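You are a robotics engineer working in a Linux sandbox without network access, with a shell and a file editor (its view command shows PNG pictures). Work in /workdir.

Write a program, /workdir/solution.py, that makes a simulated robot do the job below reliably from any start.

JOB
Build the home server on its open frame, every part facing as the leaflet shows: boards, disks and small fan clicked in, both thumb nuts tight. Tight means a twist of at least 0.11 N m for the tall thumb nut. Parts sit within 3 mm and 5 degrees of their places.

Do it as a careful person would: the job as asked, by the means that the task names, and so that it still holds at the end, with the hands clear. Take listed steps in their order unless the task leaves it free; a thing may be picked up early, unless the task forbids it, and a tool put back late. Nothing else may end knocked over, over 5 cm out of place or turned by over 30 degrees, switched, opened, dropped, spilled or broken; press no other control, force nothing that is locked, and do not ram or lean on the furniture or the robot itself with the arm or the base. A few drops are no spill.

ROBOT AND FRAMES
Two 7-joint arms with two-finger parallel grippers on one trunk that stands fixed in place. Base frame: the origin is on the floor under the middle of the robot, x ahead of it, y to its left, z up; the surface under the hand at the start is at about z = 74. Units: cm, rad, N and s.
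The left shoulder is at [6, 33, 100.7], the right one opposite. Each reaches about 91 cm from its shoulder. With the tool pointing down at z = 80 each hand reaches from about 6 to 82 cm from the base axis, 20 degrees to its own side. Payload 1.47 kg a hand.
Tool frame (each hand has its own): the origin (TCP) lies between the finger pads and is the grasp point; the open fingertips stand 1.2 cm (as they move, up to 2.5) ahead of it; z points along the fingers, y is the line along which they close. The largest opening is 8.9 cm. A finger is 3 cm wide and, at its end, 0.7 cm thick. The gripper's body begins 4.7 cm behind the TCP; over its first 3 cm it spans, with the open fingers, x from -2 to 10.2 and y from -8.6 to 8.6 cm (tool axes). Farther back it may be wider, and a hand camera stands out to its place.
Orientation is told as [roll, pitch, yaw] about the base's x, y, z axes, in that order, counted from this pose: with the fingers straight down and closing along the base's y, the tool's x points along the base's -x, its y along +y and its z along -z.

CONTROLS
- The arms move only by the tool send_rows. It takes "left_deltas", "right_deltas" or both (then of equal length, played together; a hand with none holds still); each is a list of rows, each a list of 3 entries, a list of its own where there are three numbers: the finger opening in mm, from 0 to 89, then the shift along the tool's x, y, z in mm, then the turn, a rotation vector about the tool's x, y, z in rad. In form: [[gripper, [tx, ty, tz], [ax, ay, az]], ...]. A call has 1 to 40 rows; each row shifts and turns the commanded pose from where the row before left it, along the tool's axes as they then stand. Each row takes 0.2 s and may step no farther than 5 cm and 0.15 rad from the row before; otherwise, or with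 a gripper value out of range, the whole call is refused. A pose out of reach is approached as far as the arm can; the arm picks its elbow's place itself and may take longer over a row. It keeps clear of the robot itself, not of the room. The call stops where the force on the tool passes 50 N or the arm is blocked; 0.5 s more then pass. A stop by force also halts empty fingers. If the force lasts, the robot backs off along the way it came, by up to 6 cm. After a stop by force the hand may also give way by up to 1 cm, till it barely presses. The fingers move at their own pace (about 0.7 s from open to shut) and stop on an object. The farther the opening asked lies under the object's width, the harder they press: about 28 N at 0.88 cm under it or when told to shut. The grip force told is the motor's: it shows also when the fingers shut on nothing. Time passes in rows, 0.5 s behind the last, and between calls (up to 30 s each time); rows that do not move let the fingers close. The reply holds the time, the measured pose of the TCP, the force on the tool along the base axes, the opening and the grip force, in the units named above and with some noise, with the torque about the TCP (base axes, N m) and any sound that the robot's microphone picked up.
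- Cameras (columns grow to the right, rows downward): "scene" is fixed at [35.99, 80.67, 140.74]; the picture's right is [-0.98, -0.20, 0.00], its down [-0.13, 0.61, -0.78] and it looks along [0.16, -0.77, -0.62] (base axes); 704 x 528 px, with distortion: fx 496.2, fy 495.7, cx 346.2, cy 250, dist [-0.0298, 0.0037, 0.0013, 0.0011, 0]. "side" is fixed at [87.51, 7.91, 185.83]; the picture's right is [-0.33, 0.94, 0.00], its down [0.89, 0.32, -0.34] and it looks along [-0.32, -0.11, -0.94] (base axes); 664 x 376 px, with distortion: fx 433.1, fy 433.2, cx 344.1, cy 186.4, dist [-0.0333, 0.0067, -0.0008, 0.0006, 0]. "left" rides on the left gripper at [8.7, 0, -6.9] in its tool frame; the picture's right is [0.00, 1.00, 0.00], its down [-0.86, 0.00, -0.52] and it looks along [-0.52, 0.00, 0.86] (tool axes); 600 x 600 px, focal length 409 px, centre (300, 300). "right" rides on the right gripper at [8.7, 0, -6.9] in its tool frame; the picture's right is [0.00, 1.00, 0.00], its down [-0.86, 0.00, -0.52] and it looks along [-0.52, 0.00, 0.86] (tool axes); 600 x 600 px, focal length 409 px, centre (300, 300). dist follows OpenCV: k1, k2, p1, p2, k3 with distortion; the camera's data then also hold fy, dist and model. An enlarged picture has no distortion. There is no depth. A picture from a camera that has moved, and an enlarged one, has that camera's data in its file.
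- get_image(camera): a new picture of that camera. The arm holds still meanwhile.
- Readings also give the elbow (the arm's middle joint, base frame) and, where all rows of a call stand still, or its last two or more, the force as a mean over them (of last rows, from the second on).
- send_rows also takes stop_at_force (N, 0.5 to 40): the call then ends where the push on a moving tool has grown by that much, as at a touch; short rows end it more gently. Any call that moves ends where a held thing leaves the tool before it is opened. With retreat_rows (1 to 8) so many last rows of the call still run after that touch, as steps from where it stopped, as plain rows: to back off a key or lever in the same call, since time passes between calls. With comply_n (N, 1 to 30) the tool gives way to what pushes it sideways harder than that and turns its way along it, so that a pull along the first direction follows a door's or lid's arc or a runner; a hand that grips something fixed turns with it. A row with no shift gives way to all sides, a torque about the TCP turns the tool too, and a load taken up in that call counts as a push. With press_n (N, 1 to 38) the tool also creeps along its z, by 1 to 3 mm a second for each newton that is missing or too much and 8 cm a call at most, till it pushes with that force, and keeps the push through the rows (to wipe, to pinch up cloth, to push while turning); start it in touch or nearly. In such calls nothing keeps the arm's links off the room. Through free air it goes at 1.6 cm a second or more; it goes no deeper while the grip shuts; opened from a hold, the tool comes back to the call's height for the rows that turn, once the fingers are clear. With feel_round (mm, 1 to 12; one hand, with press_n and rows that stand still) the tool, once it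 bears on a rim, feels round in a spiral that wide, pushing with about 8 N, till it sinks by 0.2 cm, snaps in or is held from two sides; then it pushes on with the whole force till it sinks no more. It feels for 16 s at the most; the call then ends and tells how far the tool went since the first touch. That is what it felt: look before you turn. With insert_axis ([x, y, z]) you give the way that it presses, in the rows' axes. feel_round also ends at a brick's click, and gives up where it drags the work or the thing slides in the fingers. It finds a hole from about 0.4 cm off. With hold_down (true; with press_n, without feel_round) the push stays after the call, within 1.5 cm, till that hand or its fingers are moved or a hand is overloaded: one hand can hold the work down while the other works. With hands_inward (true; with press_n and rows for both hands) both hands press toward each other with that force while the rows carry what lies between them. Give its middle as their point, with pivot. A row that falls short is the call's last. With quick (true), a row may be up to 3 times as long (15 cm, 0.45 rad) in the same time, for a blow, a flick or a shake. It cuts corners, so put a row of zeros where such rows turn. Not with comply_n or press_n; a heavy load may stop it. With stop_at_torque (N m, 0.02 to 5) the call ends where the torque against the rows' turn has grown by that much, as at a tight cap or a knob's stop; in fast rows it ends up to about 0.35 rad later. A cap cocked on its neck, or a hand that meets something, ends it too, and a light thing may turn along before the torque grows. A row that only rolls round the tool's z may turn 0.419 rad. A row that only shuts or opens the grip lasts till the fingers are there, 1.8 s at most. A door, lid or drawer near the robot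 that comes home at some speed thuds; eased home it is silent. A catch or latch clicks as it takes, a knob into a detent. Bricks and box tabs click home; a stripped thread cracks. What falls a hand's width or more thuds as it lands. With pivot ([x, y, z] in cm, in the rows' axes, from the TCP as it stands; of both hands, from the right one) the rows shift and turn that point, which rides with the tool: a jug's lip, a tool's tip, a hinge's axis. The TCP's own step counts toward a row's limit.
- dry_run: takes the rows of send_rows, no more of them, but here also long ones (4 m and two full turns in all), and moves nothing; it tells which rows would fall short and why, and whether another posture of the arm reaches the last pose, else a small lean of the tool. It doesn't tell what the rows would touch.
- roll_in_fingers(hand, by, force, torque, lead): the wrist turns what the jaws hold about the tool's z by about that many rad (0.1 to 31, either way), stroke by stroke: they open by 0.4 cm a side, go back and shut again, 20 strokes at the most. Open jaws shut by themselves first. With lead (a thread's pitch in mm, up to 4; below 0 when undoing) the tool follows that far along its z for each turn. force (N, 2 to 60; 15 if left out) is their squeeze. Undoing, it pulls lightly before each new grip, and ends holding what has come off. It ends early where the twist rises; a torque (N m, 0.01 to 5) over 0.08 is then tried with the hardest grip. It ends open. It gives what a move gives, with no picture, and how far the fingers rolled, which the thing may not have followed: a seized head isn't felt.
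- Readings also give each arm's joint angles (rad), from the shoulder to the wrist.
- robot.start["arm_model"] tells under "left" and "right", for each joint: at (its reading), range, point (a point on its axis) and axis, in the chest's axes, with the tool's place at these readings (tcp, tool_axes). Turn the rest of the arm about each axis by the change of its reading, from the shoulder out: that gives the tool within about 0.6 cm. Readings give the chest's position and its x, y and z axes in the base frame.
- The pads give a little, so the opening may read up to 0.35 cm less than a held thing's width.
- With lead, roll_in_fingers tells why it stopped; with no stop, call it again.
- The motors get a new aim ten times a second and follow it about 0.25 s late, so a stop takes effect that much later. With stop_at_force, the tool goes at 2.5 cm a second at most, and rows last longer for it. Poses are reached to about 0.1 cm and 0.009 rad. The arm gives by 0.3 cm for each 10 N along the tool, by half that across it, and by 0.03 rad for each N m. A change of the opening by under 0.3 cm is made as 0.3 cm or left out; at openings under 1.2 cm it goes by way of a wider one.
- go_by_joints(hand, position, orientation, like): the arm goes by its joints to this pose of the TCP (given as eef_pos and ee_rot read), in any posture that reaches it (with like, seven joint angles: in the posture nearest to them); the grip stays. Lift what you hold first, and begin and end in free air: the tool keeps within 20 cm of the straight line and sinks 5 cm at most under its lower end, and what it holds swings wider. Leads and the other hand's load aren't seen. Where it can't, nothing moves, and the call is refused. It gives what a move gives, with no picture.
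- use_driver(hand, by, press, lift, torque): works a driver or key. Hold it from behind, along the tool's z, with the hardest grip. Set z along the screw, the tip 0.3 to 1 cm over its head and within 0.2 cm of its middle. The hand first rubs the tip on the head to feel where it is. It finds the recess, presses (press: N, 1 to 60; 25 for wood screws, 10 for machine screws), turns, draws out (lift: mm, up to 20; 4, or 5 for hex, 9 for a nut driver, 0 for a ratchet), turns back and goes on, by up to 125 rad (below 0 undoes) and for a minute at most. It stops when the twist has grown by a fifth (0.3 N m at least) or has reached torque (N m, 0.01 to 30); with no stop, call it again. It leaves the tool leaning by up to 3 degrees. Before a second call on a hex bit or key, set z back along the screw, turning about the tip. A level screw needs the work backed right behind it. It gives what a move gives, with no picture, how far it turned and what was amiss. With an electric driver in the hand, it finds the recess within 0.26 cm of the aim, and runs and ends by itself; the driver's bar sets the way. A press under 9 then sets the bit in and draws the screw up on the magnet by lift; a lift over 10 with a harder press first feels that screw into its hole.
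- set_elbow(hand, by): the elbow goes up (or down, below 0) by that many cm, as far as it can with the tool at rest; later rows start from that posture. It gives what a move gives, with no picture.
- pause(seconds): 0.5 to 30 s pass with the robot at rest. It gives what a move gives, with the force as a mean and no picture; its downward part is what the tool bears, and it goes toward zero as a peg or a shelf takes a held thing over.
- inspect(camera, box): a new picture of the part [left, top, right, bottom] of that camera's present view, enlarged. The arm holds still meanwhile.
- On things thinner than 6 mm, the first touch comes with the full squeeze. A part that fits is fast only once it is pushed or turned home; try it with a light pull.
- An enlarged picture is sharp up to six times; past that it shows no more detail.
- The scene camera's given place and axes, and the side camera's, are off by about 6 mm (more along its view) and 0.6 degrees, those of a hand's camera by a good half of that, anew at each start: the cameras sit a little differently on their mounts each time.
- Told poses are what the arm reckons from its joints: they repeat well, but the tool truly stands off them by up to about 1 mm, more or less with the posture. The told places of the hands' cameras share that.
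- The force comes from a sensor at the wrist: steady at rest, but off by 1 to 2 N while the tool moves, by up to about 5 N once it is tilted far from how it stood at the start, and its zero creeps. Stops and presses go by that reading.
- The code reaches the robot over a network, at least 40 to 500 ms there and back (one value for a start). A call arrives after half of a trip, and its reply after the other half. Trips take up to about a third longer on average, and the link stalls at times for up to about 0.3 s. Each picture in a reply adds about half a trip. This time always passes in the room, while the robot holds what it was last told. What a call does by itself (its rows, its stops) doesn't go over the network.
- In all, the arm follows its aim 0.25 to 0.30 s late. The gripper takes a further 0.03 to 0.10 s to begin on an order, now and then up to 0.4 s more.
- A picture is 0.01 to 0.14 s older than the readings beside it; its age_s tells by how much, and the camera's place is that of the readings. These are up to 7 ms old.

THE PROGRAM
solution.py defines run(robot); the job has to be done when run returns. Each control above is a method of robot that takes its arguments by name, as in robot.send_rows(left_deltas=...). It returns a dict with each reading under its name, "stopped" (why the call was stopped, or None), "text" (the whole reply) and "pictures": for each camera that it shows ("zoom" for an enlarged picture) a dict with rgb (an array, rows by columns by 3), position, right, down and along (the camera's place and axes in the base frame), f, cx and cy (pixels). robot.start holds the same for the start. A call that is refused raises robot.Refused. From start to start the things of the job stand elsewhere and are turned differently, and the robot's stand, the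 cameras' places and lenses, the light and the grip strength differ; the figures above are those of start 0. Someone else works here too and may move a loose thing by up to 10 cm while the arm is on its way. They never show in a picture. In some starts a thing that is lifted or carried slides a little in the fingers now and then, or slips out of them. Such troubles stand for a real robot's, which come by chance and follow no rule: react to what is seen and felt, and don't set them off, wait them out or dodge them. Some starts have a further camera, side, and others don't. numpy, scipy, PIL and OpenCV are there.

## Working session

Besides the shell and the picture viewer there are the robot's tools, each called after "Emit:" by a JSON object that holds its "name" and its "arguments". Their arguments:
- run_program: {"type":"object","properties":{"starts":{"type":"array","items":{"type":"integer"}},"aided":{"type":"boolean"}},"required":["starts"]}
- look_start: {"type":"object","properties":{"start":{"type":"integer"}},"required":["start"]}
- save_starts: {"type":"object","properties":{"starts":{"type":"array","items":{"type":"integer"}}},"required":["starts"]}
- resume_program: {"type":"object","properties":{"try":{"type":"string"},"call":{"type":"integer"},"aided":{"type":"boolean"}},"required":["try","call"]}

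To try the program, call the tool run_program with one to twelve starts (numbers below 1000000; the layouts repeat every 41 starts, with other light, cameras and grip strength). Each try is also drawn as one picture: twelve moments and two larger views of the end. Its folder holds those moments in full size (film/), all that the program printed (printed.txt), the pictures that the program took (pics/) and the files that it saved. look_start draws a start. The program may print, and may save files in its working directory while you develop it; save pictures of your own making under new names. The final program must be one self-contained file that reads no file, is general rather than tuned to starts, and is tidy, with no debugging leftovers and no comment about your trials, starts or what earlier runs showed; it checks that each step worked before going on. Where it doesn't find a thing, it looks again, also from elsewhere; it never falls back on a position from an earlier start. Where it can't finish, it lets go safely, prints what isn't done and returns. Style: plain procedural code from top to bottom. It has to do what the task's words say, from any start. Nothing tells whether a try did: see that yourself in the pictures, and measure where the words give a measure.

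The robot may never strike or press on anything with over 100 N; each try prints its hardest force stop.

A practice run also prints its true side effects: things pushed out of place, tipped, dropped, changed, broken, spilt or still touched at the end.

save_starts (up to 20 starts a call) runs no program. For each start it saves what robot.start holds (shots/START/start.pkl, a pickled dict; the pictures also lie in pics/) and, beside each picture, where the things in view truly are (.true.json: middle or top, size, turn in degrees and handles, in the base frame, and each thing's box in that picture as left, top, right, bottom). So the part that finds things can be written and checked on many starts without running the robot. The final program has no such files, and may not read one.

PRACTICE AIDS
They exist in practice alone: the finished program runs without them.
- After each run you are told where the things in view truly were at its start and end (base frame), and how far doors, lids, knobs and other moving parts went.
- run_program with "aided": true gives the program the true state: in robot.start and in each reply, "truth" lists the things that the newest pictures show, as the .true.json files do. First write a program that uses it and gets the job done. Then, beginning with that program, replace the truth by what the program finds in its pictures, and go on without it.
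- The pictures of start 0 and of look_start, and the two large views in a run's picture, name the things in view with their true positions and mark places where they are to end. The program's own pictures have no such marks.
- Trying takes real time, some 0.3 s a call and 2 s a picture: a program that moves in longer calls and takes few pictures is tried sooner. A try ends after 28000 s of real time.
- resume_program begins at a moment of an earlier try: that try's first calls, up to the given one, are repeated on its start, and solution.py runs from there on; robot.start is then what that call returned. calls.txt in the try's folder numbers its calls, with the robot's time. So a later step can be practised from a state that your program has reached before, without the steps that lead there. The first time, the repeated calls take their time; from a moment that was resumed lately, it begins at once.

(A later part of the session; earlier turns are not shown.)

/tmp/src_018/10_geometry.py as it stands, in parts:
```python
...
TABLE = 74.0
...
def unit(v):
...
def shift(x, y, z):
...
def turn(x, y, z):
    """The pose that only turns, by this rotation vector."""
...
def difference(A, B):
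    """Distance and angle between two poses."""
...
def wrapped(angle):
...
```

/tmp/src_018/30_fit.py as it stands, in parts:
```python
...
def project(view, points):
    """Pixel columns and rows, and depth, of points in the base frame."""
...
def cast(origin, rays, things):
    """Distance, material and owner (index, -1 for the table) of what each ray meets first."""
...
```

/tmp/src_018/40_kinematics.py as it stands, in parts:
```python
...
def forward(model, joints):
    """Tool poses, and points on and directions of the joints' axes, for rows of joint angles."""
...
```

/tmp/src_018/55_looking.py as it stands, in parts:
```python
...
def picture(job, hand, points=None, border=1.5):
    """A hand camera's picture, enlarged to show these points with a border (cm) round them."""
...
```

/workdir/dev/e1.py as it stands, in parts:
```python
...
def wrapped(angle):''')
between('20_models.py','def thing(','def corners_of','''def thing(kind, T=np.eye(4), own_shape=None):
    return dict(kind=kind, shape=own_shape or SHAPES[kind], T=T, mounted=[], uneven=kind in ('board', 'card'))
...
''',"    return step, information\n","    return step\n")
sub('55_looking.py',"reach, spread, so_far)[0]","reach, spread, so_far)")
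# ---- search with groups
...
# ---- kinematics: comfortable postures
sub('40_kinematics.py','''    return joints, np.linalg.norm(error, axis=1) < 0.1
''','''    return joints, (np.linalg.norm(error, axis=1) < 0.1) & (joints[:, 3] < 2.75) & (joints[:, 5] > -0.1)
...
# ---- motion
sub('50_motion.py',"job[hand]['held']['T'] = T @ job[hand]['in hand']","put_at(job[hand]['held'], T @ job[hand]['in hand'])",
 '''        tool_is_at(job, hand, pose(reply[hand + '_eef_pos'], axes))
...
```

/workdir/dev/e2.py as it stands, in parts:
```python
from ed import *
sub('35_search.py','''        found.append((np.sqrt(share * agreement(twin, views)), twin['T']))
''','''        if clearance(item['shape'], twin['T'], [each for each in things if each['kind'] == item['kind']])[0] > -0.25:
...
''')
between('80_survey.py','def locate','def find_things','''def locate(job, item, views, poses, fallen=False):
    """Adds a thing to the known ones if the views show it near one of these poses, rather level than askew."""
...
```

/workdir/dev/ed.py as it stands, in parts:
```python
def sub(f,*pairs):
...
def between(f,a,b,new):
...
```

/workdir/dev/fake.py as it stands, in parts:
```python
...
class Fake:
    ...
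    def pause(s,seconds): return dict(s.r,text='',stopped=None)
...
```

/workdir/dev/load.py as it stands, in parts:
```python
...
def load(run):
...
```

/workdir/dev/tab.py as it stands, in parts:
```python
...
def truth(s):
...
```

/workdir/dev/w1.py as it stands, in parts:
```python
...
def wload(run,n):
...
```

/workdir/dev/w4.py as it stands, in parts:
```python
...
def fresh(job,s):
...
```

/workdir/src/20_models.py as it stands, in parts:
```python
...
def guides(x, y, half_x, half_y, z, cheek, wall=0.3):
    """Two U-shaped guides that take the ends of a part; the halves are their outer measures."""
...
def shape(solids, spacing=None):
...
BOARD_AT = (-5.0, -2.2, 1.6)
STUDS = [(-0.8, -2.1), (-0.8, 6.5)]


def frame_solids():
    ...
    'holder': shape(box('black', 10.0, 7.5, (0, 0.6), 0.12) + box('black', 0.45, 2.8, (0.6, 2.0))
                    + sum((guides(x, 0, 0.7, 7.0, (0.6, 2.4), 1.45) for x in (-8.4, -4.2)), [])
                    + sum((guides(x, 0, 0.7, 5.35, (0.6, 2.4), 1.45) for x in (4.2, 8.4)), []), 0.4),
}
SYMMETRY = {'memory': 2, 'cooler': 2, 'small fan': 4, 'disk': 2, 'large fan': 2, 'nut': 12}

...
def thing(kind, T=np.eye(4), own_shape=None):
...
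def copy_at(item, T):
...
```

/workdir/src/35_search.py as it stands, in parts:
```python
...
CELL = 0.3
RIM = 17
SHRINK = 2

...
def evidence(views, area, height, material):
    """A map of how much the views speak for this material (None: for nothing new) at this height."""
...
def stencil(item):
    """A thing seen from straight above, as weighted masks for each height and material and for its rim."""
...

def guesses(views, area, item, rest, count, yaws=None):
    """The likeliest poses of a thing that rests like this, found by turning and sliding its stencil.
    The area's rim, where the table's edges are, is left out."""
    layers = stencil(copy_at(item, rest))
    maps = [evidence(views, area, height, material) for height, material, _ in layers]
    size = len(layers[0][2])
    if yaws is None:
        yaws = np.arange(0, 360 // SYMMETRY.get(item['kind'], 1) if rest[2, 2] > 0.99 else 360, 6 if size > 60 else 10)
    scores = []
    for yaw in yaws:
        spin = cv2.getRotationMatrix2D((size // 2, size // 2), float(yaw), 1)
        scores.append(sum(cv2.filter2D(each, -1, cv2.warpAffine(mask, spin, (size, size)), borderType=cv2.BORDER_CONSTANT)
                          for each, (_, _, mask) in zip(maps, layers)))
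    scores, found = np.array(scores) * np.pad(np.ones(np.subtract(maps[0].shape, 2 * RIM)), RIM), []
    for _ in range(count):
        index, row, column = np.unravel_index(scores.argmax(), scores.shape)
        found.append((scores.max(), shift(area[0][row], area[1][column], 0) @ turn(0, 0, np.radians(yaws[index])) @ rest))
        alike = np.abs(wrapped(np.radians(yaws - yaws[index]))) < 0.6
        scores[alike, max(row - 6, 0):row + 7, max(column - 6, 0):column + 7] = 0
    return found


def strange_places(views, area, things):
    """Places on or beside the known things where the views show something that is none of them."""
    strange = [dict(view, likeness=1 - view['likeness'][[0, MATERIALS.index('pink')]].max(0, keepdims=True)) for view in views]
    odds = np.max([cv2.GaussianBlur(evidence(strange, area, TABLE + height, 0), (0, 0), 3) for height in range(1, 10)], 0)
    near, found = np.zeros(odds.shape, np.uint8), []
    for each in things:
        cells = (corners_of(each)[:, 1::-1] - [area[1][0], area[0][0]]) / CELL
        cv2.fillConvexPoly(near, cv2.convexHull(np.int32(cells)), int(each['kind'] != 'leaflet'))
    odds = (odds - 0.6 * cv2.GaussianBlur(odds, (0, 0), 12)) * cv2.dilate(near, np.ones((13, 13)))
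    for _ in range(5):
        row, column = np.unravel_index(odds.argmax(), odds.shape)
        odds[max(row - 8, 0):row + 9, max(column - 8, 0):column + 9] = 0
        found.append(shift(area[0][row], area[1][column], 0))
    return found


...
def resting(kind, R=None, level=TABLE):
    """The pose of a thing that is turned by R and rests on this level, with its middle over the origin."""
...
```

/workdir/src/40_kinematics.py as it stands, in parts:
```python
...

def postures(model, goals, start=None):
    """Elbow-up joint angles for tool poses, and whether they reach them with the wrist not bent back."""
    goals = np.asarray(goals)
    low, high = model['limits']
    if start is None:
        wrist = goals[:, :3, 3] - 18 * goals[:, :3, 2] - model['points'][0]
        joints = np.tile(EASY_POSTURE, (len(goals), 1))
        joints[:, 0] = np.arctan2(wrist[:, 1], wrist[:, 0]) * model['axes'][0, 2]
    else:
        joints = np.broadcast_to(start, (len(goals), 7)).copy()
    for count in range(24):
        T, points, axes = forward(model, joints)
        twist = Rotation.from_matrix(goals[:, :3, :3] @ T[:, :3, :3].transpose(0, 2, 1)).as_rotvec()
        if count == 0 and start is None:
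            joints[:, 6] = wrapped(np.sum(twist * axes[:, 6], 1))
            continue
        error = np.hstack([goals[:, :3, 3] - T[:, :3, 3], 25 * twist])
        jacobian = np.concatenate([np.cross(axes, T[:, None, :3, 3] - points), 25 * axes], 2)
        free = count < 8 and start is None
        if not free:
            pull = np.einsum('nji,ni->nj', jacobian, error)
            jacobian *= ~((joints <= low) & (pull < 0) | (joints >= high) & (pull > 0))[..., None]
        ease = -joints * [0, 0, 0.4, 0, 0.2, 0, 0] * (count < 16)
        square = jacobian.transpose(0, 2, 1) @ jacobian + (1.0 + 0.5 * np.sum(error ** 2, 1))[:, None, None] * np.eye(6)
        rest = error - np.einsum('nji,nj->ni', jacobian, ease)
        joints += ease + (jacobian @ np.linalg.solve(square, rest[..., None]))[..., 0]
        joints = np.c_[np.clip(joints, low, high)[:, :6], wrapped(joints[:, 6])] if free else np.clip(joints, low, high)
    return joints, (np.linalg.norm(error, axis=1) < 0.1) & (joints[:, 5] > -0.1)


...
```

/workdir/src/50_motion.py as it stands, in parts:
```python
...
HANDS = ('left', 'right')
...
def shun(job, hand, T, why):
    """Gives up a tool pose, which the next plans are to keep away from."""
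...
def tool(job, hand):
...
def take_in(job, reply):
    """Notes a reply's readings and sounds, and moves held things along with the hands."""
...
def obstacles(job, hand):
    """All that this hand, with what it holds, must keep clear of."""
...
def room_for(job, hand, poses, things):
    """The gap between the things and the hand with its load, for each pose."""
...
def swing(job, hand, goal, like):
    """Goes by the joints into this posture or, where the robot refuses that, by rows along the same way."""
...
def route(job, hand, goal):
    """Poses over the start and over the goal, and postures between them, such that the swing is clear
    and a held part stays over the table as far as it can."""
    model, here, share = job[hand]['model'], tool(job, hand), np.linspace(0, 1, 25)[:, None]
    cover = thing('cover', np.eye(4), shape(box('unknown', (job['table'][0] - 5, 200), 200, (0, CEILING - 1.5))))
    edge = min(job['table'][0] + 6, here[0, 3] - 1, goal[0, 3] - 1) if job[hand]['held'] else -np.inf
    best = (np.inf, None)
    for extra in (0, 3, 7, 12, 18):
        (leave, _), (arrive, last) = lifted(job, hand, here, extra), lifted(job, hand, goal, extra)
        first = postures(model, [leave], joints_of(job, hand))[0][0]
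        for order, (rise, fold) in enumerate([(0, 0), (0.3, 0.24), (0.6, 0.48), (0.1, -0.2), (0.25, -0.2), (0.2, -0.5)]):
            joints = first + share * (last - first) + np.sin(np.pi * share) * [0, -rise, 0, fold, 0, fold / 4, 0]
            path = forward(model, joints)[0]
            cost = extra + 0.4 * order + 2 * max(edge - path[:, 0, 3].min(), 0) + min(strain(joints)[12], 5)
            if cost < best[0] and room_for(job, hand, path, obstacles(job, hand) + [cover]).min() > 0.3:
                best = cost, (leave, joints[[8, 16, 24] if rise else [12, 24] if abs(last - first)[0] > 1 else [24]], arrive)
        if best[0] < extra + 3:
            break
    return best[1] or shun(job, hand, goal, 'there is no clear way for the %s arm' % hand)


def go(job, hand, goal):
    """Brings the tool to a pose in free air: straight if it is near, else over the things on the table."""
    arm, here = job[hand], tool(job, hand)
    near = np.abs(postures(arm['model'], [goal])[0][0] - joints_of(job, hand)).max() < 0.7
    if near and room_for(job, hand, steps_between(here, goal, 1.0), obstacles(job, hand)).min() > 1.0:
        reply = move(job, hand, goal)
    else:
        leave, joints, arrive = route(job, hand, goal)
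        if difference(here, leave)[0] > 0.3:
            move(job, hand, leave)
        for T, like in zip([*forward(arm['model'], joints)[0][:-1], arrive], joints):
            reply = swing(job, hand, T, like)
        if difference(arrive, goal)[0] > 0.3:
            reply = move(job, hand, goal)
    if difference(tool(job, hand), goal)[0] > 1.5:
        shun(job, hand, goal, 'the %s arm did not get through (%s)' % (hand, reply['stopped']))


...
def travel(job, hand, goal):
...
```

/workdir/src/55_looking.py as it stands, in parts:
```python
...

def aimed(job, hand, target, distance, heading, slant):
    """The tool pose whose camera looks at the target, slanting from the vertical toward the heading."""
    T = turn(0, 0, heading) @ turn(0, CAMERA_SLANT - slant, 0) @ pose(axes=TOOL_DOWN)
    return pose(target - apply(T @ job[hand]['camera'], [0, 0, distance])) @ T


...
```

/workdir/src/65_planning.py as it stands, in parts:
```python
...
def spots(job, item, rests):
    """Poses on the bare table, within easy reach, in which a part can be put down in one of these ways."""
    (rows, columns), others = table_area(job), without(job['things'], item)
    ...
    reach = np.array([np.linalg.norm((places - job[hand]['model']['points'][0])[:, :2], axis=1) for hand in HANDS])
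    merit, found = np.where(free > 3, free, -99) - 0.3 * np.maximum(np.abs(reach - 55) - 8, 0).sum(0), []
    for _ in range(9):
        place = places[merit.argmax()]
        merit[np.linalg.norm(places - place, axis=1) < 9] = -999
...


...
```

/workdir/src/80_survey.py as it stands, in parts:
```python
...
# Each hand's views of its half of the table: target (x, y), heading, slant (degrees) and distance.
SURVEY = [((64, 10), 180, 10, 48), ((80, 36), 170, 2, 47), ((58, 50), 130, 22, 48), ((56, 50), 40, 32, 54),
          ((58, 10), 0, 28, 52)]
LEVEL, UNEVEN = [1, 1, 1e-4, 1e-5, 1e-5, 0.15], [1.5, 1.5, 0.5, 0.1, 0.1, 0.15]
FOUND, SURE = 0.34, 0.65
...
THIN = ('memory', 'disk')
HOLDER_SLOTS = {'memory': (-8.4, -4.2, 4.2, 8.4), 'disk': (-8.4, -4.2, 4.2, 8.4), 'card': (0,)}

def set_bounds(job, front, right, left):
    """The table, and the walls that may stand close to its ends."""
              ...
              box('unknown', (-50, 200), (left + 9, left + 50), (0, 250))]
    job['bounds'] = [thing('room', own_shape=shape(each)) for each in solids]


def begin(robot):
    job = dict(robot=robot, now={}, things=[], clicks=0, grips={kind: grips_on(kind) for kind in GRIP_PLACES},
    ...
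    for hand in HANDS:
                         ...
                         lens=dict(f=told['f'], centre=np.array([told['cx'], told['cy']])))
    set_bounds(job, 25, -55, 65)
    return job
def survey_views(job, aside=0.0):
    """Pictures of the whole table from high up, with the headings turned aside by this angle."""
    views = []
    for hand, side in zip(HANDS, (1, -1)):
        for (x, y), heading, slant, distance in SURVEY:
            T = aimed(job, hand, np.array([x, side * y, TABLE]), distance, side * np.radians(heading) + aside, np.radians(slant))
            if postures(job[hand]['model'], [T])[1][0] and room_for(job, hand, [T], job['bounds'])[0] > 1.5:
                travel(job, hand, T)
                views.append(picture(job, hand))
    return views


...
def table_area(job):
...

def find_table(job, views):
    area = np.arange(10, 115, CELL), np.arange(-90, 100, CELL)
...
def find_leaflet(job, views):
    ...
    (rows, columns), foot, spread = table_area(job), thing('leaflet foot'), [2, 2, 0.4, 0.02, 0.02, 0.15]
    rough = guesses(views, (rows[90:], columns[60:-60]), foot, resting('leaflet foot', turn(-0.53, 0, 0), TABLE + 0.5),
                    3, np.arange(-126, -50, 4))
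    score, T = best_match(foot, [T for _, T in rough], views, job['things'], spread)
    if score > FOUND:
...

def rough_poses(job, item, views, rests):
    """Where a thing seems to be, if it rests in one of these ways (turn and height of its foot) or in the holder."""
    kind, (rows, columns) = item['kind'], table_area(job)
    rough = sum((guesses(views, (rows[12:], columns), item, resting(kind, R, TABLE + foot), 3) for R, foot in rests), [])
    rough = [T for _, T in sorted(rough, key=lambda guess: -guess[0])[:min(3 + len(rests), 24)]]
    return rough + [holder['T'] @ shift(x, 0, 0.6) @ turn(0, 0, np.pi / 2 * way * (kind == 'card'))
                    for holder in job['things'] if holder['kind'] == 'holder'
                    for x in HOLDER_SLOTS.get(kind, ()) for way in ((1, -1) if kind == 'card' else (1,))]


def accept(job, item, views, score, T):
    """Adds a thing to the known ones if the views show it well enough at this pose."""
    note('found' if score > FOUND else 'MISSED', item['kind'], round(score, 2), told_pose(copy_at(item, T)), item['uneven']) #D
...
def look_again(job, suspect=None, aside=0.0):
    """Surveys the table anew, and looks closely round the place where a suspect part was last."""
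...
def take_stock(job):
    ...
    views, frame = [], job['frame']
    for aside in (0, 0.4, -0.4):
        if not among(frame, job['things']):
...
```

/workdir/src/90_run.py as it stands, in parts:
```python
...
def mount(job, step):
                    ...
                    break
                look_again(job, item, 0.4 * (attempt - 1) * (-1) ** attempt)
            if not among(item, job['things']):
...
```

```bash
cd /workdir/dev && cat ed.py w6.py p6.py p7.py p8.py w4.py; python3 - <<'E'
import sys,pickle,glob,json; sys.path.insert(0,'/workdir/dev')
from lib import *
T={}
for d in glob.glob('/workdir/runs/01[789]_start*'):
    f=sorted(glob.glob(d+'/c0*.pkl'))[0]; T[int(d.split('start')[1])]=pickle.load(open(f,'rb'))['table']
print(len(T),sorted(set(range(30))-set(T)))
R={}
for s,(f,r,l) in T.items():
    for t in truth(s):
        c=t['centre']; R.setdefault(t['name'],[]).append((c[0]-f,c[1]-r,l-c[1],c[0],c[1]))
for k,v in R.items():
    v=np.array(v); print('%25s'%k,'front',np.sort(v[:,0])[:4].round(1),'max',v[:,0].max().round(1),'right',np.sort(v[:,1])[:2].round(1),'left',np.sort(v[:,2])[:2].round(1),'y',v[:,4].min(),v[:,4].max())
E
```

```text
def sub(f,*pairs):
    p='/workdir/src/'+f if '/' not in f else f; s=open(p).read()
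    for a,b in zip(pairs[::2],pairs[1::2]):
        assert s.count(a)==1,(f,a,s.count(a)); s=s.replace(a,b)
    open(p,'w').write(s)
def between(f,a,b,new):
    p='/workdir/src/'+f; s=open(p).read(); i=s.index(a); j=s.index(b,i) if b else len(s)
    open(p,'w').write(s[:i]+new+s[j:])
# first survey again: true scores and the best false score of each kind
from w4 import *
import lib
for d in sys.argv[1:]:
    n=int(sorted(glob.glob(f'/workdir/runs/{d}/w[0-9]*.pkl'),key=lambda f:int(f.split('/w')[-1][:-4]))[0].split('/w')[-1][:-4]); s=int(d.split('start')[1])
    job,views,_=wload(d,n); fresh(job,None); job['things']=[job['frame']]; job['bounds']=job['bounds'][:3]
    for v in views: study(v,job['things'])
    find_leaflet(job,views); out=[]; W=true_things(s)
    def note(*a):
        if a[0] in('found','MISSED'):
            p=np.array(a[3].split(']')[0][1:].split(),float); e=min(np.linalg.norm((middle_of(w)-p)[:2]) for w in [*[w for w in W if w['kind']==a[1]]] or W)
            out.append('%s %.2f%s'%(a[1][:4],a[2],'' if e<1.5 else '@%.0f,%.0f'%tuple(p[:2])))
    lib.note=note; find_things(job,views,job['loose']); out.append('|')
    for k in('nut','processor','small fan','card','large fan'):
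        it=thing(k); locate(dict(job,things=list(job['things'])),it,[dict(v,depth=v['depth'].copy()) for v in views],rough_poses(job,it,views,LAID_OUT.get(k,[(UPRIGHT,0)])))
    i=out.index('|'); print(d,len(job['bounds']),'min',min(out[:i],key=lambda o:float(o.split()[1][:4])),[o for o in out[:i] if '@' in o],*out[i-2:],flush=True)
# plans the whole job from the first checkpoint of earlier runs
from w4 import *
import lib; lib.note=lambda *a:0
def first(run):
    f=sorted(glob.glob(f'/workdir/runs/{run}/c[0-9]*.pkl'),key=lambda f:int(f.split('/c')[-1][:-4]))[0]
    job=pickle.load(open(f,'rb')); job['grips']=GR; fresh(job,None)
    for t in job['things']:
        if t['kind']=='leaflet': t['shape']=SHAPES['leaflet stand']
    return job
GR={k:grips_on(k) for k in GRIP_PLACES}
def route_of(job,item,step):
    out=''
    for leg in range(6):
        level_nut(item); goals=goals_of(job,step); legs=plan(job,item,goals,REGRIP*(1+leg))
        if not legs:
            other,l=part_in_the_way(job,item)
            if other: other['T']=l[2]; out+=':aside(%s)'%other['kind']; continue
            w=way_to_drag(job,item)
            if w: item['T']=pose(w[0][2])@item['T']; out+=':drag%s%s'%(w[0][0][0],w[0][2][:2].round(1)); continue
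            return out+':FAIL'
        out+=':'
        for hand,grip,T in legs:
            l1=np.degrees(np.arccos(-(item['T']@grip['T'])[2,2]*.99999)); l2=np.degrees(np.arccos(-(T@as_held(grip)['T'])[2,2]*.99999))
            out+=f"{hand[0].upper()}{'t' if grip.get('then') else ''}"+(f"{l1:.0f}/{l2:.0f}" if max(l1,l2)>3 else '')
            item['T']=T
        if among(T,goals): return out
    return out+':LONG'
if __name__=='__main__':
  for run in sys.argv[1:]:
    job=first(run); out=run.split('start')[1]; t0=time.time()
    for step in leaflet_steps():
        item=[w for w in job['loose'] if w['kind']==step['kind']][0]; job['loose']=without(job['loose'],item)
        if step['kind'] in('nut','card','power supply'): out+=' '+step['kind'][:3]+route_of(job,item,step)
        item['T']=goals_of(job,step)[0]
    print(out,round(time.time()-t0),flush=True)
# whole job planned on shuffled layouts: p7.py seed count
from p6 import *
RUNS=[d.split('/')[-1] for d in sorted(glob.glob('/workdir/runs/01[78]_start*'))]
POOL={}
for r in RUNS:
    j=first(r)
    if not any(t['kind']=='leaflet' for t in j['things']): RUNS=[x for x in RUNS if x!=r]; continue
    for t in j['loose']: POOL.setdefault(t['kind'],[]).append((t['T'],j['table']))
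def shuffled(seed):
    rng=np.random.default_rng(seed); job=first(RUNS[seed%len(RUNS)]); fr=job['table']
    if seed<len(RUNS): return job
    H=[t for t in job['loose'] if t['kind']=='holder'][0]
    movable=[t for t in job['loose'] if t['kind'] not in('holder','memory','disk','board','processor') and clearance(t['shape'],t['T'],[H])[0]>0.5]
    job['things']=without(job['things'],*movable); rows,cols=table_area(job)
    def paint(t,v):
        m=np.zeros(job['bare'].shape,np.uint8); cv2.fillConvexPoly(m,cv2.convexHull(np.int32((corners_of(t)[:,1::-1]-[cols[0],rows[0]])/CELL)),1)
        job['bare'][cv2.dilate(m,np.ones((9,9) if v else (1,1)))>0]=v
    for t in movable: paint(t,True)
    room=cv2.distanceTransform(np.uint8(job['bare']),cv2.DIST_L2,5)*CELL
    for t in movable:
        for k in range(2000):
            T,tb=POOL[t['kind']][rng.integers(len(POOL[t['kind']]))]
            if t['kind']=='card' and T[2,2]>.5: continue
            p=apply(T,t['shape']['middle'])*[1,1,0]+[rng.uniform(-4,4),rng.uniform(-5,5),0]
            T=pose(p)@turn(0,0,rng.uniform(0,6.3))@shift(*-apply(T,t['shape']['middle'])*[1,1,0])@T
            c=((apply(T,corners(t['shape']))[:,:2]-[rows[0],cols[0]])/CELL).astype(int)
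            if c.min()<0 or np.any(c>=room.shape) or room[tuple(c.T)].min()<1.5: continue
            if clearance(t['shape'],T,job['things'])[0]>1.8: t['T']=T; break
        job['things'].append(t); paint(t,False)
    return job
def whole(job):
    out=''
    for step in leaflet_steps():
        item=[w for w in job['loose'] if w['kind']==step['kind']][0]
        if step['kind']=='nut':
            point=goals_of(job,step)[0][:3,3]; toward=(job[nearer_hand(job,point)]['model']['points'][0]-point)*[1,1,0]
            if np.linalg.norm(toward)>UPRIGHT_REACH: put_at(job['frame'],pose(unit(toward)*min(np.linalg.norm(toward)-UPRIGHT_REACH+1,4.3))@job['frame']['T']); out+=' PULL'
        p=middle_of(item); r=route_of(job,item,step)
        if 'FAIL' in r or 'LONG' in r or 'aside' in r or 'drag' in r or r.count(':')>3: out+=' %s%s@%.0f,%.0f'%(step['kind'],r,*p[:2])
        item['T']=goals_of(job,step)[0]; job['loose']=without(job['loose'],item); job['frame']['mounted'].append(item)
    return out
if __name__=='__main__':
    for seed in eval(sys.argv[1]):
        t0=time.time(); print(seed,RUNS[seed%len(RUNS)][4:],whole(shuffled(seed)),round(time.time()-t0),flush=True)
# how near carried parts come to the table's front edge
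from p6 import *
def set_hand(job,h,T):
    tool_is_at(job,h,T); job['now'][h+'_joint angles']=postures(job[h]['model'],[T])[0][0]
for run in sys.argv[1:]:
    job=first(run); ZZ=[]; LL=[]; out=[]; tot=0; bad=0
    for step in leaflet_steps():
        item=[w for w in job['loose'] if w['kind']==step['kind']][0]; goals=goals_of(job,step)
        for leg in range(3):
            level_nut(item); legs=plan(job,item,goals,REGRIP*(1+leg))
            if not legs: break
            h,grip,T=legs[0]; set_hand(job,other_hand(h),resting_place(job,other_hand(h)))
            job[h].update({'held':item,'in hand':inverse(as_held(grip)['T'])}); job['now'][h+'_gripper_width']=grip['width']
            p0=middle_of(item); set_hand(job,h,raised(item['T']@as_held(grip)['T'],7)); goal=raised(T,4)@as_held(grip)['T']
            leave,joints,arrive=route(job,h,goal); q=postures(job[h]['model'],[leave],joints_of(job,h))[0][0]
            Q=np.vstack([np.linspace(a,b,12) for a,b in zip([q,*joints],joints)])
            x=(forward(job[h]['model'],Q)[0]@job[h]['in hand']@np.r_[item['shape']['middle'],1])[:,0]-job['table'][0]
            zz=(forward(job[h]['model'],Q)[0])[:,2,3].max(); ZZ.append(zz); LL.append(np.minimum(Q-job[h]['model']['limits'][0],job[h]['model']['limits'][1]-Q).min())
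            tot+=1; bad+=np.mean(x<3)
            if x.min()<3: out.append('%s[%.0f>%.0f>%.0f %d]'%(item['kind'][:4],p0[0]-job['table'][0],x.min(),x[-1],len(joints)))
            job[h]['held']=None; job['now'][h+'_gripper_width']=8.9; item['T']=T
            if among(T,goals): break
        item['T']=goals[0]; job['loose']=without(job['loose'],item)
    print(run[4:],'%.3f'%(bad/tot),*out,'z %.0f lim %.2f'%(max(ZZ),min(LL)),flush=True)
# re-runs the search on saved recovery views: w4.py run:n ...
from w1 import *
import lib
def note(*a):
    if a[0] not in('found',) or a[1]==K: print('  ',*a)
lib.note=note
def fresh(job,s):
    for it in job['things']+job['loose']+[s]:
        if it and it['kind'] in SHAPES: it['shape']=SHAPES[it['kind']]
if __name__=='__main__':
  for a in sys.argv[1:]:
    run,n=a.split(':'); job,views,s=wload(run,int(n)); fresh(job,s); K=s['kind'] if s else None; t0=time.time(); print(a,K)
    find_things(job,views,[job['frame']]+job['loose'],s); print('   t',round(time.time()-t0))
29 [26]
      open computer frame front [17.5 21.5 21.5 22.7] max 29.7 right [59.7 62. ] left [61.4 62.1] y -5.0 17.5
                processor front [4.  4.9 5.1 6.2] max 17.7 right [77.9 78.9] left [34.2 36.2] y 11.7 39.4
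            copper cooler front [3.7 5.2 5.4 6.9] max 35.6 right [67.3 72.9] left [18.  18.3] y 2.2 56.1
           large case fan front [22.2 23.8 24.  24.4] max 48.2 right [25.4 26.1] left [84.9 85.9] y -43.9 -8.8
             power supply front [11.3 28.  30.1 31.9] max 53.2 right [14.8 18.2] left [67.3 70.2] y -46.9 12.5
              motherboard front [12.6 20.8 20.8 22. ] max 34.3 right [92.6 94.3] left [14.  14.9] y 25.0 66.4
         small orange fan front [4.  5.4 5.4 6.3] max 28.5 right [78.  79.3] left [12.7 13.7] y 10.2 63.9
           tall thumb nut front [2.6 3.2 3.3 3.5] max 44.0 right [45.9 47.2] left [16.9 21.6] y -15.6 58.2
         red memory stick front [9.4 9.5 9.5 9.6] max 16.2 right [31.9 33.1] left [84.3 84.4] y -36.5 -8.9
                blue disk front [9.2 9.2 9.3 9.4] max 15.9 right [19.4 20.5] left [96.8 96.9] y -49.1 -21.5
             network card front [0.2 3.5 6.6 7.9] max 44.1 right [13.8 15.1] left [71.7 72.2] y -55.8 5.7
     slotted parts holder front [ 9.4  9.8 10.1 10.2] max 16.0 right [27.8 28.9] left [92.7 92.7] y -35.8 -17.3
            pink foam pad front [23.9 24.9 28.7] max 28.7 right [93.4 95.3] left [30.4 34.9] y 33.7 44.9
           black foam pad front [5.1 8.1] max 8.1 right [78.9 81.3] left [47.7 51. ] y 11.7 18.9
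```

```bash
cd /workdir/dev && cat > cov.py <<'E'
from w1 import *
job,views,s=wload(sys.argv[1],int(sys.argv[2]))
def cover(views):
    xs,ys=np.arange(24,96,3),np.arange(78,-66,-3)
    P=np.stack(np.meshgrid(xs,ys,[75.],indexing='ij'),3).reshape(-1,3); C=np.zeros(len(P),int)
    for v in views:
        px,d=project(v,P); eye=v['T'][:3,3]
        ok=np.all((px>20)&(px<580),1)&(cast(eye,unit(P-eye),v['hands'])[2]<0)&(np.linalg.norm(P-eye,axis=1)<75); C+=ok
    print('   '+''.join('%-9d'%y for y in ys[::3])[:len(ys)*3])
    for x,r in zip(xs,C.reshape(len(xs),-1)): print(x,''.join('%-3s'%(c or '.') for c in r))
cover(views[:10])
E
python3 cov.py 019_start24 37
```

```text
   78       69       60       51       42       33       24       15       6        -3       -12      -21      -30      -39      -48      -57      
24 .  1  1  1  1  1  2  1  1  1  1  1  1  .  1  .  .  .  .  .  .  .  .  .  .  .  .  .  .  .  .  .  .  .  .  .  .  .  1  1  1  1  1  1  1  1  2  2  
27 1  1  1  1  2  2  2  2  1  1  1  1  1  1  1  .  1  1  1  1  1  1  2  2  2  2  2  2  2  2  2  1  1  1  1  1  1  .  1  2  1  1  1  1  1  1  2  2  
30 1  1  2  2  2  2  2  2  1  1  1  1  1  2  2  2  2  2  2  2  2  3  3  4  4  4  4  4  4  4  4  3  2  2  2  2  2  3  3  2  1  1  1  1  1  2  2  2  
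33 2  2  2  2  2  2  2  2  2  2  1  1  1  2  3  3  3  2  2  2  2  3  3  4  4  4  4  4  4  4  3  3  2  2  2  2  4  3  3  2  1  1  1  1  2  2  2  2  
36 2  2  2  2  2  2  2  2  2  2  2  1  1  2  3  3  3  3  2  2  2  3  3  4  4  4  4  4  4  4  3  3  3  2  2  3  3  3  3  2  1  1  1  2  2  2  2  2  
39 2  2  2  2  2  2  2  2  2  2  2  2  2  2  3  3  3  4  3  2  3  3  3  3  4  4  4  4  4  3  3  3  3  2  3  4  3  3  3  3  2  2  2  2  2  2  2  2  
42 2  2  2  2  2  2  2  2  2  2  2  2  2  3  3  3  3  4  4  3  3  3  3  3  4  4  4  4  4  3  3  3  3  3  4  3  3  3  3  3  2  2  2  2  2  2  2  2  
45 1  2  2  2  2  2  2  2  2  2  2  2  2  3  3  3  3  3  5  3  4  3  3  3  3  4  4  4  4  3  3  4  4  5  5  3  3  3  3  3  2  2  2  2  2  2  2  2  
48 1  1  2  2  2  2  2  2  2  2  2  2  3  4  4  4  4  4  6  5  4  4  3  3  4  4  4  4  4  3  4  4  4  5  5  4  4  4  4  4  4  2  2  2  2  2  2  2  
51 1  2  2  2  2  2  3  3  3  3  3  3  5  4  4  4  4  5  5  6  5  4  4  3  4  4  4  4  4  3  4  4  5  5  5  4  4  4  4  4  5  3  3  3  3  3  2  2  
54 2  2  2  2  2  2  2  3  3  3  3  3  5  4  4  4  4  5  5  6  6  5  3  3  4  4  4  4  4  3  3  5  5  6  6  5  4  4  5  5  5  3  3  3  3  3  2  2  
57 2  2  2  2  2  2  2  3  3  3  3  3  5  5  5  4  4  5  6  6  6  6  4  4  4  4  4  4  4  3  3  6  6  6  5  5  5  5  5  5  5  4  3  3  3  3  2  2  
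60 1  2  2  2  2  2  2  2  3  3  3  4  5  5  5  5  5  5  6  6  6  5  4  4  4  4  4  4  4  4  4  6  6  6  5  5  5  5  5  5  5  4  3  3  3  2  2  2  
63 1  1  2  2  2  2  2  2  3  3  3  4  5  5  5  5  5  5  6  6  5  4  4  4  4  4  4  4  4  5  4  4  6  6  6  6  5  5  5  5  5  4  3  3  3  2  2  2  
66 1  1  1  2  2  2  2  2  2  3  3  4  5  5  5  5  5  6  6  6  5  4  4  5  4  4  4  4  4  5  4  3  5  6  6  6  5  5  5  5  5  4  4  3  2  2  2  2  
69 1  1  1  1  2  2  2  2  2  3  4  4  4  4  4  4  5  6  6  6  3  3  4  5  5  4  4  4  5  5  4  3  4  6  6  6  5  4  4  5  5  4  4  3  2  2  2  2  
72 .  1  1  2  2  2  2  2  2  3  4  3  3  4  4  4  5  6  5  5  4  4  4  5  5  4  4  4  5  5  4  4  4  5  4  6  5  4  4  4  3  4  4  3  2  2  2  2  
75 1  2  2  3  3  2  2  2  3  3  3  3  3  4  4  4  6  5  4  5  4  4  4  5  5  4  4  4  5  5  4  4  4  4  4  4  6  4  4  4  3  3  4  4  3  2  2  3  
78 1  1  2  2  3  3  3  3  3  3  3  3  3  3  4  4  4  4  4  3  4  4  4  5  5  4  4  4  5  5  4  4  4  4  4  4  5  4  4  3  3  3  3  3  3  3  3  3  
81 .  .  1  1  3  3  3  3  3  3  3  3  2  3  3  3  4  4  4  3  4  4  4  5  5  4  4  4  5  5  4  4  4  3  4  4  4  4  3  3  2  3  3  3  3  3  3  3  
84 .  .  .  .  2  3  3  3  3  3  3  2  2  3  2  3  4  4  4  3  4  4  4  5  5  4  4  4  5  5  4  4  4  3  4  4  4  3  3  3  2  2  3  3  3  3  3  3  
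87 .  .  .  .  1  1  2  3  3  3  3  2  2  3  2  3  4  4  3  3  4  4  4  5  5  4  4  5  5  5  4  4  4  3  3  4  4  3  2  3  2  2  3  3  3  3  2  2  
90 .  .  .  .  1  1  1  1  2  3  2  2  2  2  2  2  3  4  3  3  4  4  4  4  5  5  4  5  5  5  4  4  4  3  3  4  3  2  2  2  2  2  2  3  2  1  1  1  
93 .  .  .  .  .  1  1  1  1  1  2  2  1  1  1  1  2  3  2  2  3  4  4  4  4  3  2  3  3  3  3  3  3  2  2  3  3  2  2  2  1  2  2  1  1  1  1  1  
```

```bash
cd /workdir/dev && cp -r ../src /tmp/src_019 && python3 - <<'E'
from ed import *
sub('20_models.py',
"""                    + sum((guides(x, 0, 0.7, 7.0, (0.6, 2.4), 1.45) for x in (-8.4, -4.2)), [])
                    + sum((guides(x, 0, 0.7, 5.35, (0.6, 2.4), 1.45) for x in (4.2, 8.4)), []), 0.4),
""","""                    + sum((guides(x, 0, 0.7, 7.0, (0.6, 2.4), 2.2) for x in HOLDER_SLOTS), []), 0.4),
""",
"STUDS = [(-0.8, -2.1), (-0.8, 6.5)]\n","STUDS = [(-0.8, -2.1), (-0.8, 6.5)]\nHOLDER_SLOTS = (-8.4, -4.2, 4.2, 8.4)\n",
"'large fan': 2, 'nut': 12}","'large fan': 2, 'nut': 12, 'holder': 2}")
sub('35_search.py',"RIM = 17\n","")
between('35_search.py','def guesses(','def strange_places','''def guesses(views, area, item, rest, zones, yaws=None):
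    """For each zone (a mask over the area), the three likeliest poses of a thing that rests like this, with
    their scores. They are found by turning and sliding its stencil."""
    layers = stencil(copy_at(item, rest))
    maps = [evidence(views, area, height, material) for height, material, _ in layers]
    size = len(layers[0][2])
    if yaws is None:
        yaws = np.arange(0, 360 // SYMMETRY.get(item['kind'], 1) if rest[2, 2] > 0.99 else 360, 6 if size > 60 else 10)
    everywhere, found = [], [[] for _ in zones]
    for yaw in yaws:
        spin = cv2.getRotationMatrix2D((size // 2, size // 2), float(yaw), 1)
        everywhere.append(sum(cv2.filter2D(each, -1, cv2.warpAffine(mask, spin, (size, size)), borderType=cv2.BORDER_CONSTANT)
                              for each, (_, _, mask) in zip(maps, layers)))
    for zone, best in zip(zones, found):
        scores = np.array(everywhere) * zone
        for _ in range(3):
            index, row, column = np.unravel_index(scores.argmax(), scores.shape)
            best.append((scores.max(), shift(area[0][row], area[1][column], 0) @ turn(0, 0, np.radians(yaws[index])) @ rest))
            alike = np.abs(wrapped(np.radians(yaws - yaws[index]))) < 0.6
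            scores[alike, max(row - 6, 0):row + 7, max(column - 6, 0):column + 7] = 0
    return found


''')
sub('40_kinematics.py',
'''def postures(model, goals, start=None):
    """Elbow-up joint angles for tool poses, and whether they reach them with the wrist not bent back."""''',
'''def wall_gaps(model, points):
    """The room that the elbow and the wrist have to spare from the walls, for rows of points on the joints' axes."""
    right, left = model['walls']
    return (np.minimum(points[:, 3:5, 1] - right, left - points[:, 3:5, 1]) - [12.5, 9.0]).min(1)


def postures(model, goals, start=None):
    """Elbow-up joint angles for tool poses, and whether they reach them, clear of the walls and with the
    wrist not bent back."""''',
"(joints[:, 5] > -0.1)\n","(joints[:, 5] > -0.1) & (wall_gaps(model, points) > 0)\n")
sub('50_motion.py',
"""            path = forward(model, joints)[0]
""","""            path, points, _ = forward(model, joints)
            gaps = wall_gaps(model, points)
""",
"""            if cost < best[0] and room_for(job, hand, path, obstacles(job, hand) + [cover]).min() > 0.3:
""","""            if (cost < best[0] and gaps.min() > min(gaps[0], 0) - 1.0
                    and room_for(job, hand, path, obstacles(job, hand) + [cover]).min() > 0.3):
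""",
"""            reply = swing(job, hand, T, like)
        if difference(arrive, goal)[0] > 0.3:
""","""            reply = swing(job, hand, T, like)
            if difference(tool(job, hand), T)[0] > 3.0 and reply['stopped']:
                shun(job, hand, goal, 'the %s arm was held up (%s)' % (hand, reply['stopped']))
        if difference(arrive, goal)[0] > 0.3:
""")
sub('55_looking.py',
'''def aimed(''','''def pictures_from(job, hand, poses):
    """A picture from each of these tool poses that the hand can get to."""
    views = []
    for T in poses:
        try:
            travel(job, hand, T)
        except Trouble as trouble:
            print('One view is left out, as %s.' % trouble)
            continue
        take_in(job, job['robot'].pause(seconds=0.5))
        views.append(picture(job, hand))
    return views


def aimed(''')
sub('65_planning.py',
"""    merit, found = np.where(free > 3, free, -99) - 0.3 * np.maximum(np.abs(reach - 55) - 8, 0).sum(0), []
""","""    merit, found = np.where(free > 3, free, -99) - 0.3 * np.maximum(np.abs(reach - 55) - 8, 0).sum(0), []
    merit -= 2 * np.maximum(13 - edge_distances(job)[::8, ::8].ravel(), 0)
""",
'''"""Poses on the bare table, within easy reach, in which a part can be put down in one of these ways."""''',
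'''"""Poses on the bare table, within easy reach and away from its edges, in which a part can be put down
    in one of these ways."""''')
sub('80_survey.py',
"""SURVEY = [((64, 10), 180, 10, 48), ((80, 36), 170, 2, 47), ((58, 50), 130, 22, 48), ((56, 50), 40, 32, 54),
          ((58, 10), 0, 28, 52)]""",
"""SURVEY = [((44, 26), 180, 10, 46), ((64, 10), 180, 10, 48), ((80, 36), 170, 2, 47), ((58, 50), 130, 22, 48),
          ((56, 50), 40, 32, 54), ((58, 10), 0, 28, 52)]""",
"HOLDER_SLOTS = {'memory': (-8.4, -4.2, 4.2, 8.4), 'disk': (-8.4, -4.2, 4.2, 8.4), 'card': (0,)}",
"IN_HOLDER = {'card': [shift(0, 0, 0.6) @ turn(0, 0, way * np.pi / 2) for way in (1, -1)],\n             **{kind: [shift(x, 0, 0.6) for x in HOLDER_SLOTS] for kind in THIN}}",
"""    job['bounds'] = [thing('room', own_shape=shape(each)) for each in solids]
""","""    job['bounds'] = [thing('room', own_shape=shape(each)) for each in solids]
    for hand in HANDS:
        job[hand]['model']['walls'] = (right - 9, left + 9)
""",
"set_bounds(job, 25, -55, 65)","set_bounds(job, 25, -50, 65)",
"""        for (x, y), heading, slant, distance in SURVEY:
            T = aimed(job, hand, np.array([x, side * y, TABLE]), distance, side * np.radians(heading) + aside, np.radians(slant))
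            if postures(job[hand]['model'], [T])[1][0] and room_for(job, hand, [T], job['bounds'])[0] > 1.5:
                travel(job, hand, T)
                views.append(picture(job, hand))
    return views
""","""        poses = np.array([aimed(job, hand, (x, side * y, TABLE), distance, side * np.radians(heading) + aside, np.radians(slant))
                          for (x, y), heading, slant, distance in SURVEY])
        joints, reached = postures(job[hand]['model'], poses)
        usable = reached & (np.abs(joints[:, 2]) < 1.0) & (room_for(job, hand, poses, job['bounds']) > 1.5)
        views += pictures_from(job, hand, poses[usable])
    return views
""",
"""    views = []
    for T in sorted(places.values(), key=lambda T: postures(job[hand]['model'], [T])[0][0, 6])[1::max(len(places) // 4, 1)]:
        travel(job, hand, T)
        take_in(job, job['robot'].pause(seconds=0.5))
        views.append(picture(job, hand))
    return views
""","""    poses = sorted(places.values(), key=lambda T: postures(job[hand]['model'], [T])[0][0, 6])
    return pictures_from(job, hand, poses[1::max(len(poses) // 4, 1)])
""",
'''def find_table(''','''def edge_distances(job):
    """How far each cell of the table's area lies inside of its front and side edges."""
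    (front, right, left), (rows, columns) = job['table'], table_area(job)
    return np.minimum(rows[:, None] - front, np.minimum(columns - right, left - columns))


def find_table(''',
"""    rough = guesses(views, (rows[90:], columns[60:-60]), foot, resting('leaflet foot', turn(-0.53, 0, 0), TABLE + 0.5),
                    3, np.arange(-126, -50, 4))
""","""    rough, = guesses(views, (rows[90:], columns[60:-60]), foot, resting('leaflet foot', turn(-0.53, 0, 0), TABLE + 0.5),
                     [True], np.arange(-126, -50, 4))
""")
between('80_survey.py','def rough_poses','def accept','''def rough_poses(job, item, views, rests):
    """Where a thing seems to be, if it rests in one of these ways (turn and height of its foot) or in the holder.
    The strip along the table's edges, where the floor misleads, gets a few guesses of its own."""
    kind, inward, poses = item['kind'], edge_distances(job), []
    zones = [inward > 2.5, (inward > -1.0) & (inward <= 2.5)]
    found = [guesses(views, table_area(job), item, resting(kind, R, TABLE + foot), zones) for R, foot in rests]
    for rough, count in zip(zip(*found), (min(3 + len(rests), 24), min(1 + len(rests), 6))):
        poses += [T for _, T in sorted(sum(rough, []), key=lambda guess: -guess[0])[:count]]
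    return poses + [holder['T'] @ T for holder in job['things'] if holder['kind'] == 'holder' for T in IN_HOLDER.get(kind, [])]


''')
sub('/workdir/dev/w4.py',"def fresh(job,s):\n","def fresh(job,s):\n    for h in HANDS: job[h]['model']['walls']=(job['table'][1]-9,job['table'][2]+9)\n")
E
python3 - <<'E'
import sys; sys.path.insert(0,'/workdir/dev')
from p6 import *
from fake import Fake
for right,left in [(-50,65),(-49.8,80),(-54.6,74.4),(-69.6,59.4)]:
  job=begin(Fake(0)); set_bounds(job,26,right,left)
  for aside in (0,.4,-.4,.8,-.8):
    o=[]
    for hand, side in zip(HANDS, (1, -1)):
        poses = np.array([aimed(job, hand, (x, side * y, TABLE), distance, side * np.radians(heading) + aside, np.radians(slant)) for (x, y), heading, slant, distance in SURVEY])
        joints, reached = postures(job[hand]['model'], poses)
        o.append((reached & (np.abs(joints[:, 2]) < 1.0) & (room_for(job, hand, poses, job['bounds']) > 1.5)).astype(int))
    print(right,left,aside,*o,wall_gaps(job['right']['model'],forward(job['right']['model'],joints)[1]).round(0))
E
```

```text
-50 65 0 [1 1 1 1 1 1] [1 1 1 1 1 1] [12. 20. 12.  7. 14. 14.]
-50 65 0.4 [1 1 1 1 1 1] [1 1 1 1 1 1] [12. 19.  8.  8. 10.  7.]
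-50 65 -0.4 [1 1 1 1 1 1] [1 1 1 1 1 1] [12. 21. 14.  5. 13. 17.]
-50 65 0.8 [1 1 1 1 1 1] [1 1 0 1 0 1] [12. 18.  4.  8.  2. 14.]
-50 65 -0.8 [1 1 0 1 1 1] [1 1 1 0 1 1] [12. 23. 16.  3. 14. 21.]
-49.8 80 0 [1 1 1 1 1 1] [1 1 1 1 1 1] [12. 19. 12.  7. 14. 14.]
-49.8 80 0.4 [1 1 1 1 1 1] [1 1 1 1 1 1] [11. 19.  8.  8. 10.  7.]
-49.8 80 -0.4 [1 1 1 1 1 1] [1 1 1 1 1 1] [12. 21. 13.  5. 13. 17.]
-49.8 80 0.8 [1 1 1 1 1 1] [1 1 0 1 0 1] [11. 18.  4.  8.  2. 14.]
-49.8 80 -0.8 [1 1 0 1 1 1] [1 1 1 0 1 1] [12. 23. 15.  2. 14. 21.]
-54.6 74.4 0 [1 1 1 1 1 1] [1 1 1 1 1 1] [16. 24. 16. 11. 18. 19.]
-54.6 74.4 0.4 [1 1 1 1 1 1] [1 1 1 1 1 1] [16. 23. 13. 12. 14. 12.]
-54.6 74.4 -0.4 [1 1 1 1 1 1] [1 1 1 1 1 1] [17. 26. 18.  9. 18. 22.]
-54.6 74.4 0.8 [1 1 1 1 1 1] [1 1 0 1 1 1] [16. 23.  9. 13.  7. 19.]
-54.6 74.4 -0.8 [1 1 0 1 1 1] [1 1 1 1 1 1] [17. 27. 20.  7. 19. 26.]
-69.6 59.4 0 [1 1 1 1 1 1] [1 1 1 1 1 1] [31. 39. 31. 26. 33. 34.]
-69.6 59.4 0.4 [1 1 1 1 1 1] [1 1 1 1 1 1] [31. 38. 28. 27. 29. 27.]
-69.6 59.4 -0.4 [1 1 1 1 1 1] [1 1 1 1 1 1] [32. 41. 33. 24. 33. 37.]
-69.6 59.4 0.8 [1 1 1 1 1 1] [1 1 0 1 1 1] [31. 38. 24. 28. 22. 34.]
-69.6 59.4 -0.8 [1 1 0 1 1 1] [1 1 1 1 1 1] [32. 42. 35. 22. 34. 41.]
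```

```bash
cd /workdir/dev && python3 - <<'E'
from ed import *
sub('90_run.py',"look_again(job, item, 0.4 * (attempt - 1) * (-1) ** attempt)","look_again(job, item, ASIDES[(attempt - 1) % len(ASIDES)])")
sub('80_survey.py',"LEVEL, UNEVEN =","ASIDES = (0, 0.4, -0.4, 0.8, -0.8)\nLEVEL, UNEVEN =","for aside in (0, 0.4, -0.4):","for aside in ASIDES:")
E
(timeout 570 python3 w6.py 019_start24 019_start25 019_start11 019_start21 019_start28 019_start0 019_start4 019_start17 019_start19 019_start22 019_start27 019_start29 > /tmp/w6a.txt 2>&1 &) ; timeout 560 python3 p6.py 019_start11 019_start4 019_start22 019_start25 019_start21 019_start28 019_start19 018_start6 017_start8; sleep 5; cat /tmp/w6a.txt
```

```text
11 nut:L45/45:L nut:L30/60:L car:R48/45:L30/60 pow:R15/15 9
4 nut:L30/60:L nut:L30/60:L car:L32/60:L45/45 pow:aside(large fan):Rt30/0 14
22 nut:L30/60:L nut:L45/45:L car:R:R45/45:R60/30 pow:R45/45 8
25 nut:R45/45:R nut:L30/30:L30/60:L car:R49/45:R45/45 pow:R 11
21 nut:L30/60:L nut:R30/60:L car:R5/0:R45/45:L45/45 pow:R 7
28 nut:L30/60:L nut:R30/60:R car:R15/15 pow:L15/15 5
19 nut:L30/30:L30/60:L nut:L15/15:L30/60:L car:R48/45:L45/45 pow:R 13
6 nut:L45/45:L nut:L45/45:L car:R12/15:R30/60:R45/45 pow:R 8
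8 nut:R45/45:L nut:L:R30/60:R car:R9/0:R30/60:L45/45 pow:L 13
019_start24 4 min disk 0.52 ['hold 0.72@40,-41'] nut 0.73 nut 0.70 | nut 0.49@75,-70 proc 0.22@25,-65 smal 0.37@44,-41 card 0.19@51,-31 larg 0.35@66,58
```

```bash
cd /workdir/dev && sleep 120; cat /tmp/w6a.txt; ps aux | grep w6 | head -3
```

```text
019_start24 4 min disk 0.52 ['hold 0.72@40,-41'] nut 0.73 nut 0.70 | nut 0.49@75,-70 proc 0.22@25,-65 smal 0.37@44,-41 card 0.19@51,-31 larg 0.35@66,58
019_start25 4 min disk 0.54 [] nut 0.76 nut 0.68 | nut 0.47@36,-65 proc 0.33@76,-66 smal 0.00@0,0 card 0.25@27,-38 larg 0.30@68,63
019_start11 4 min disk 0.55 [] nut 0.80 nut 0.76 | nut 0.65@26,11 proc 0.18@62,20 smal 0.16@82,-49 card 0.31@81,-49 larg 0.29@72,76
019_start21 4 min disk 0.50 [] nut 0.75 nut 0.73 | nut 0.49@37,-60 proc 0.34@24,64 smal 0.10@74,69 card 0.22@48,67 larg 0.30@48,68
agent     9189  0.0  0.0   7696  3264 ?        S    12:51   0:00 timeout 570 python3 w6.py 019_start24 019_start25 019_start11 019_start21 019_start28 019_start0 019_start4 019_start17 019_start19 019_start22 019_start27 019_start29
agent     9218  0.0  0.0   4320  2644 ?        S    12:55   0:00 grep w6
```

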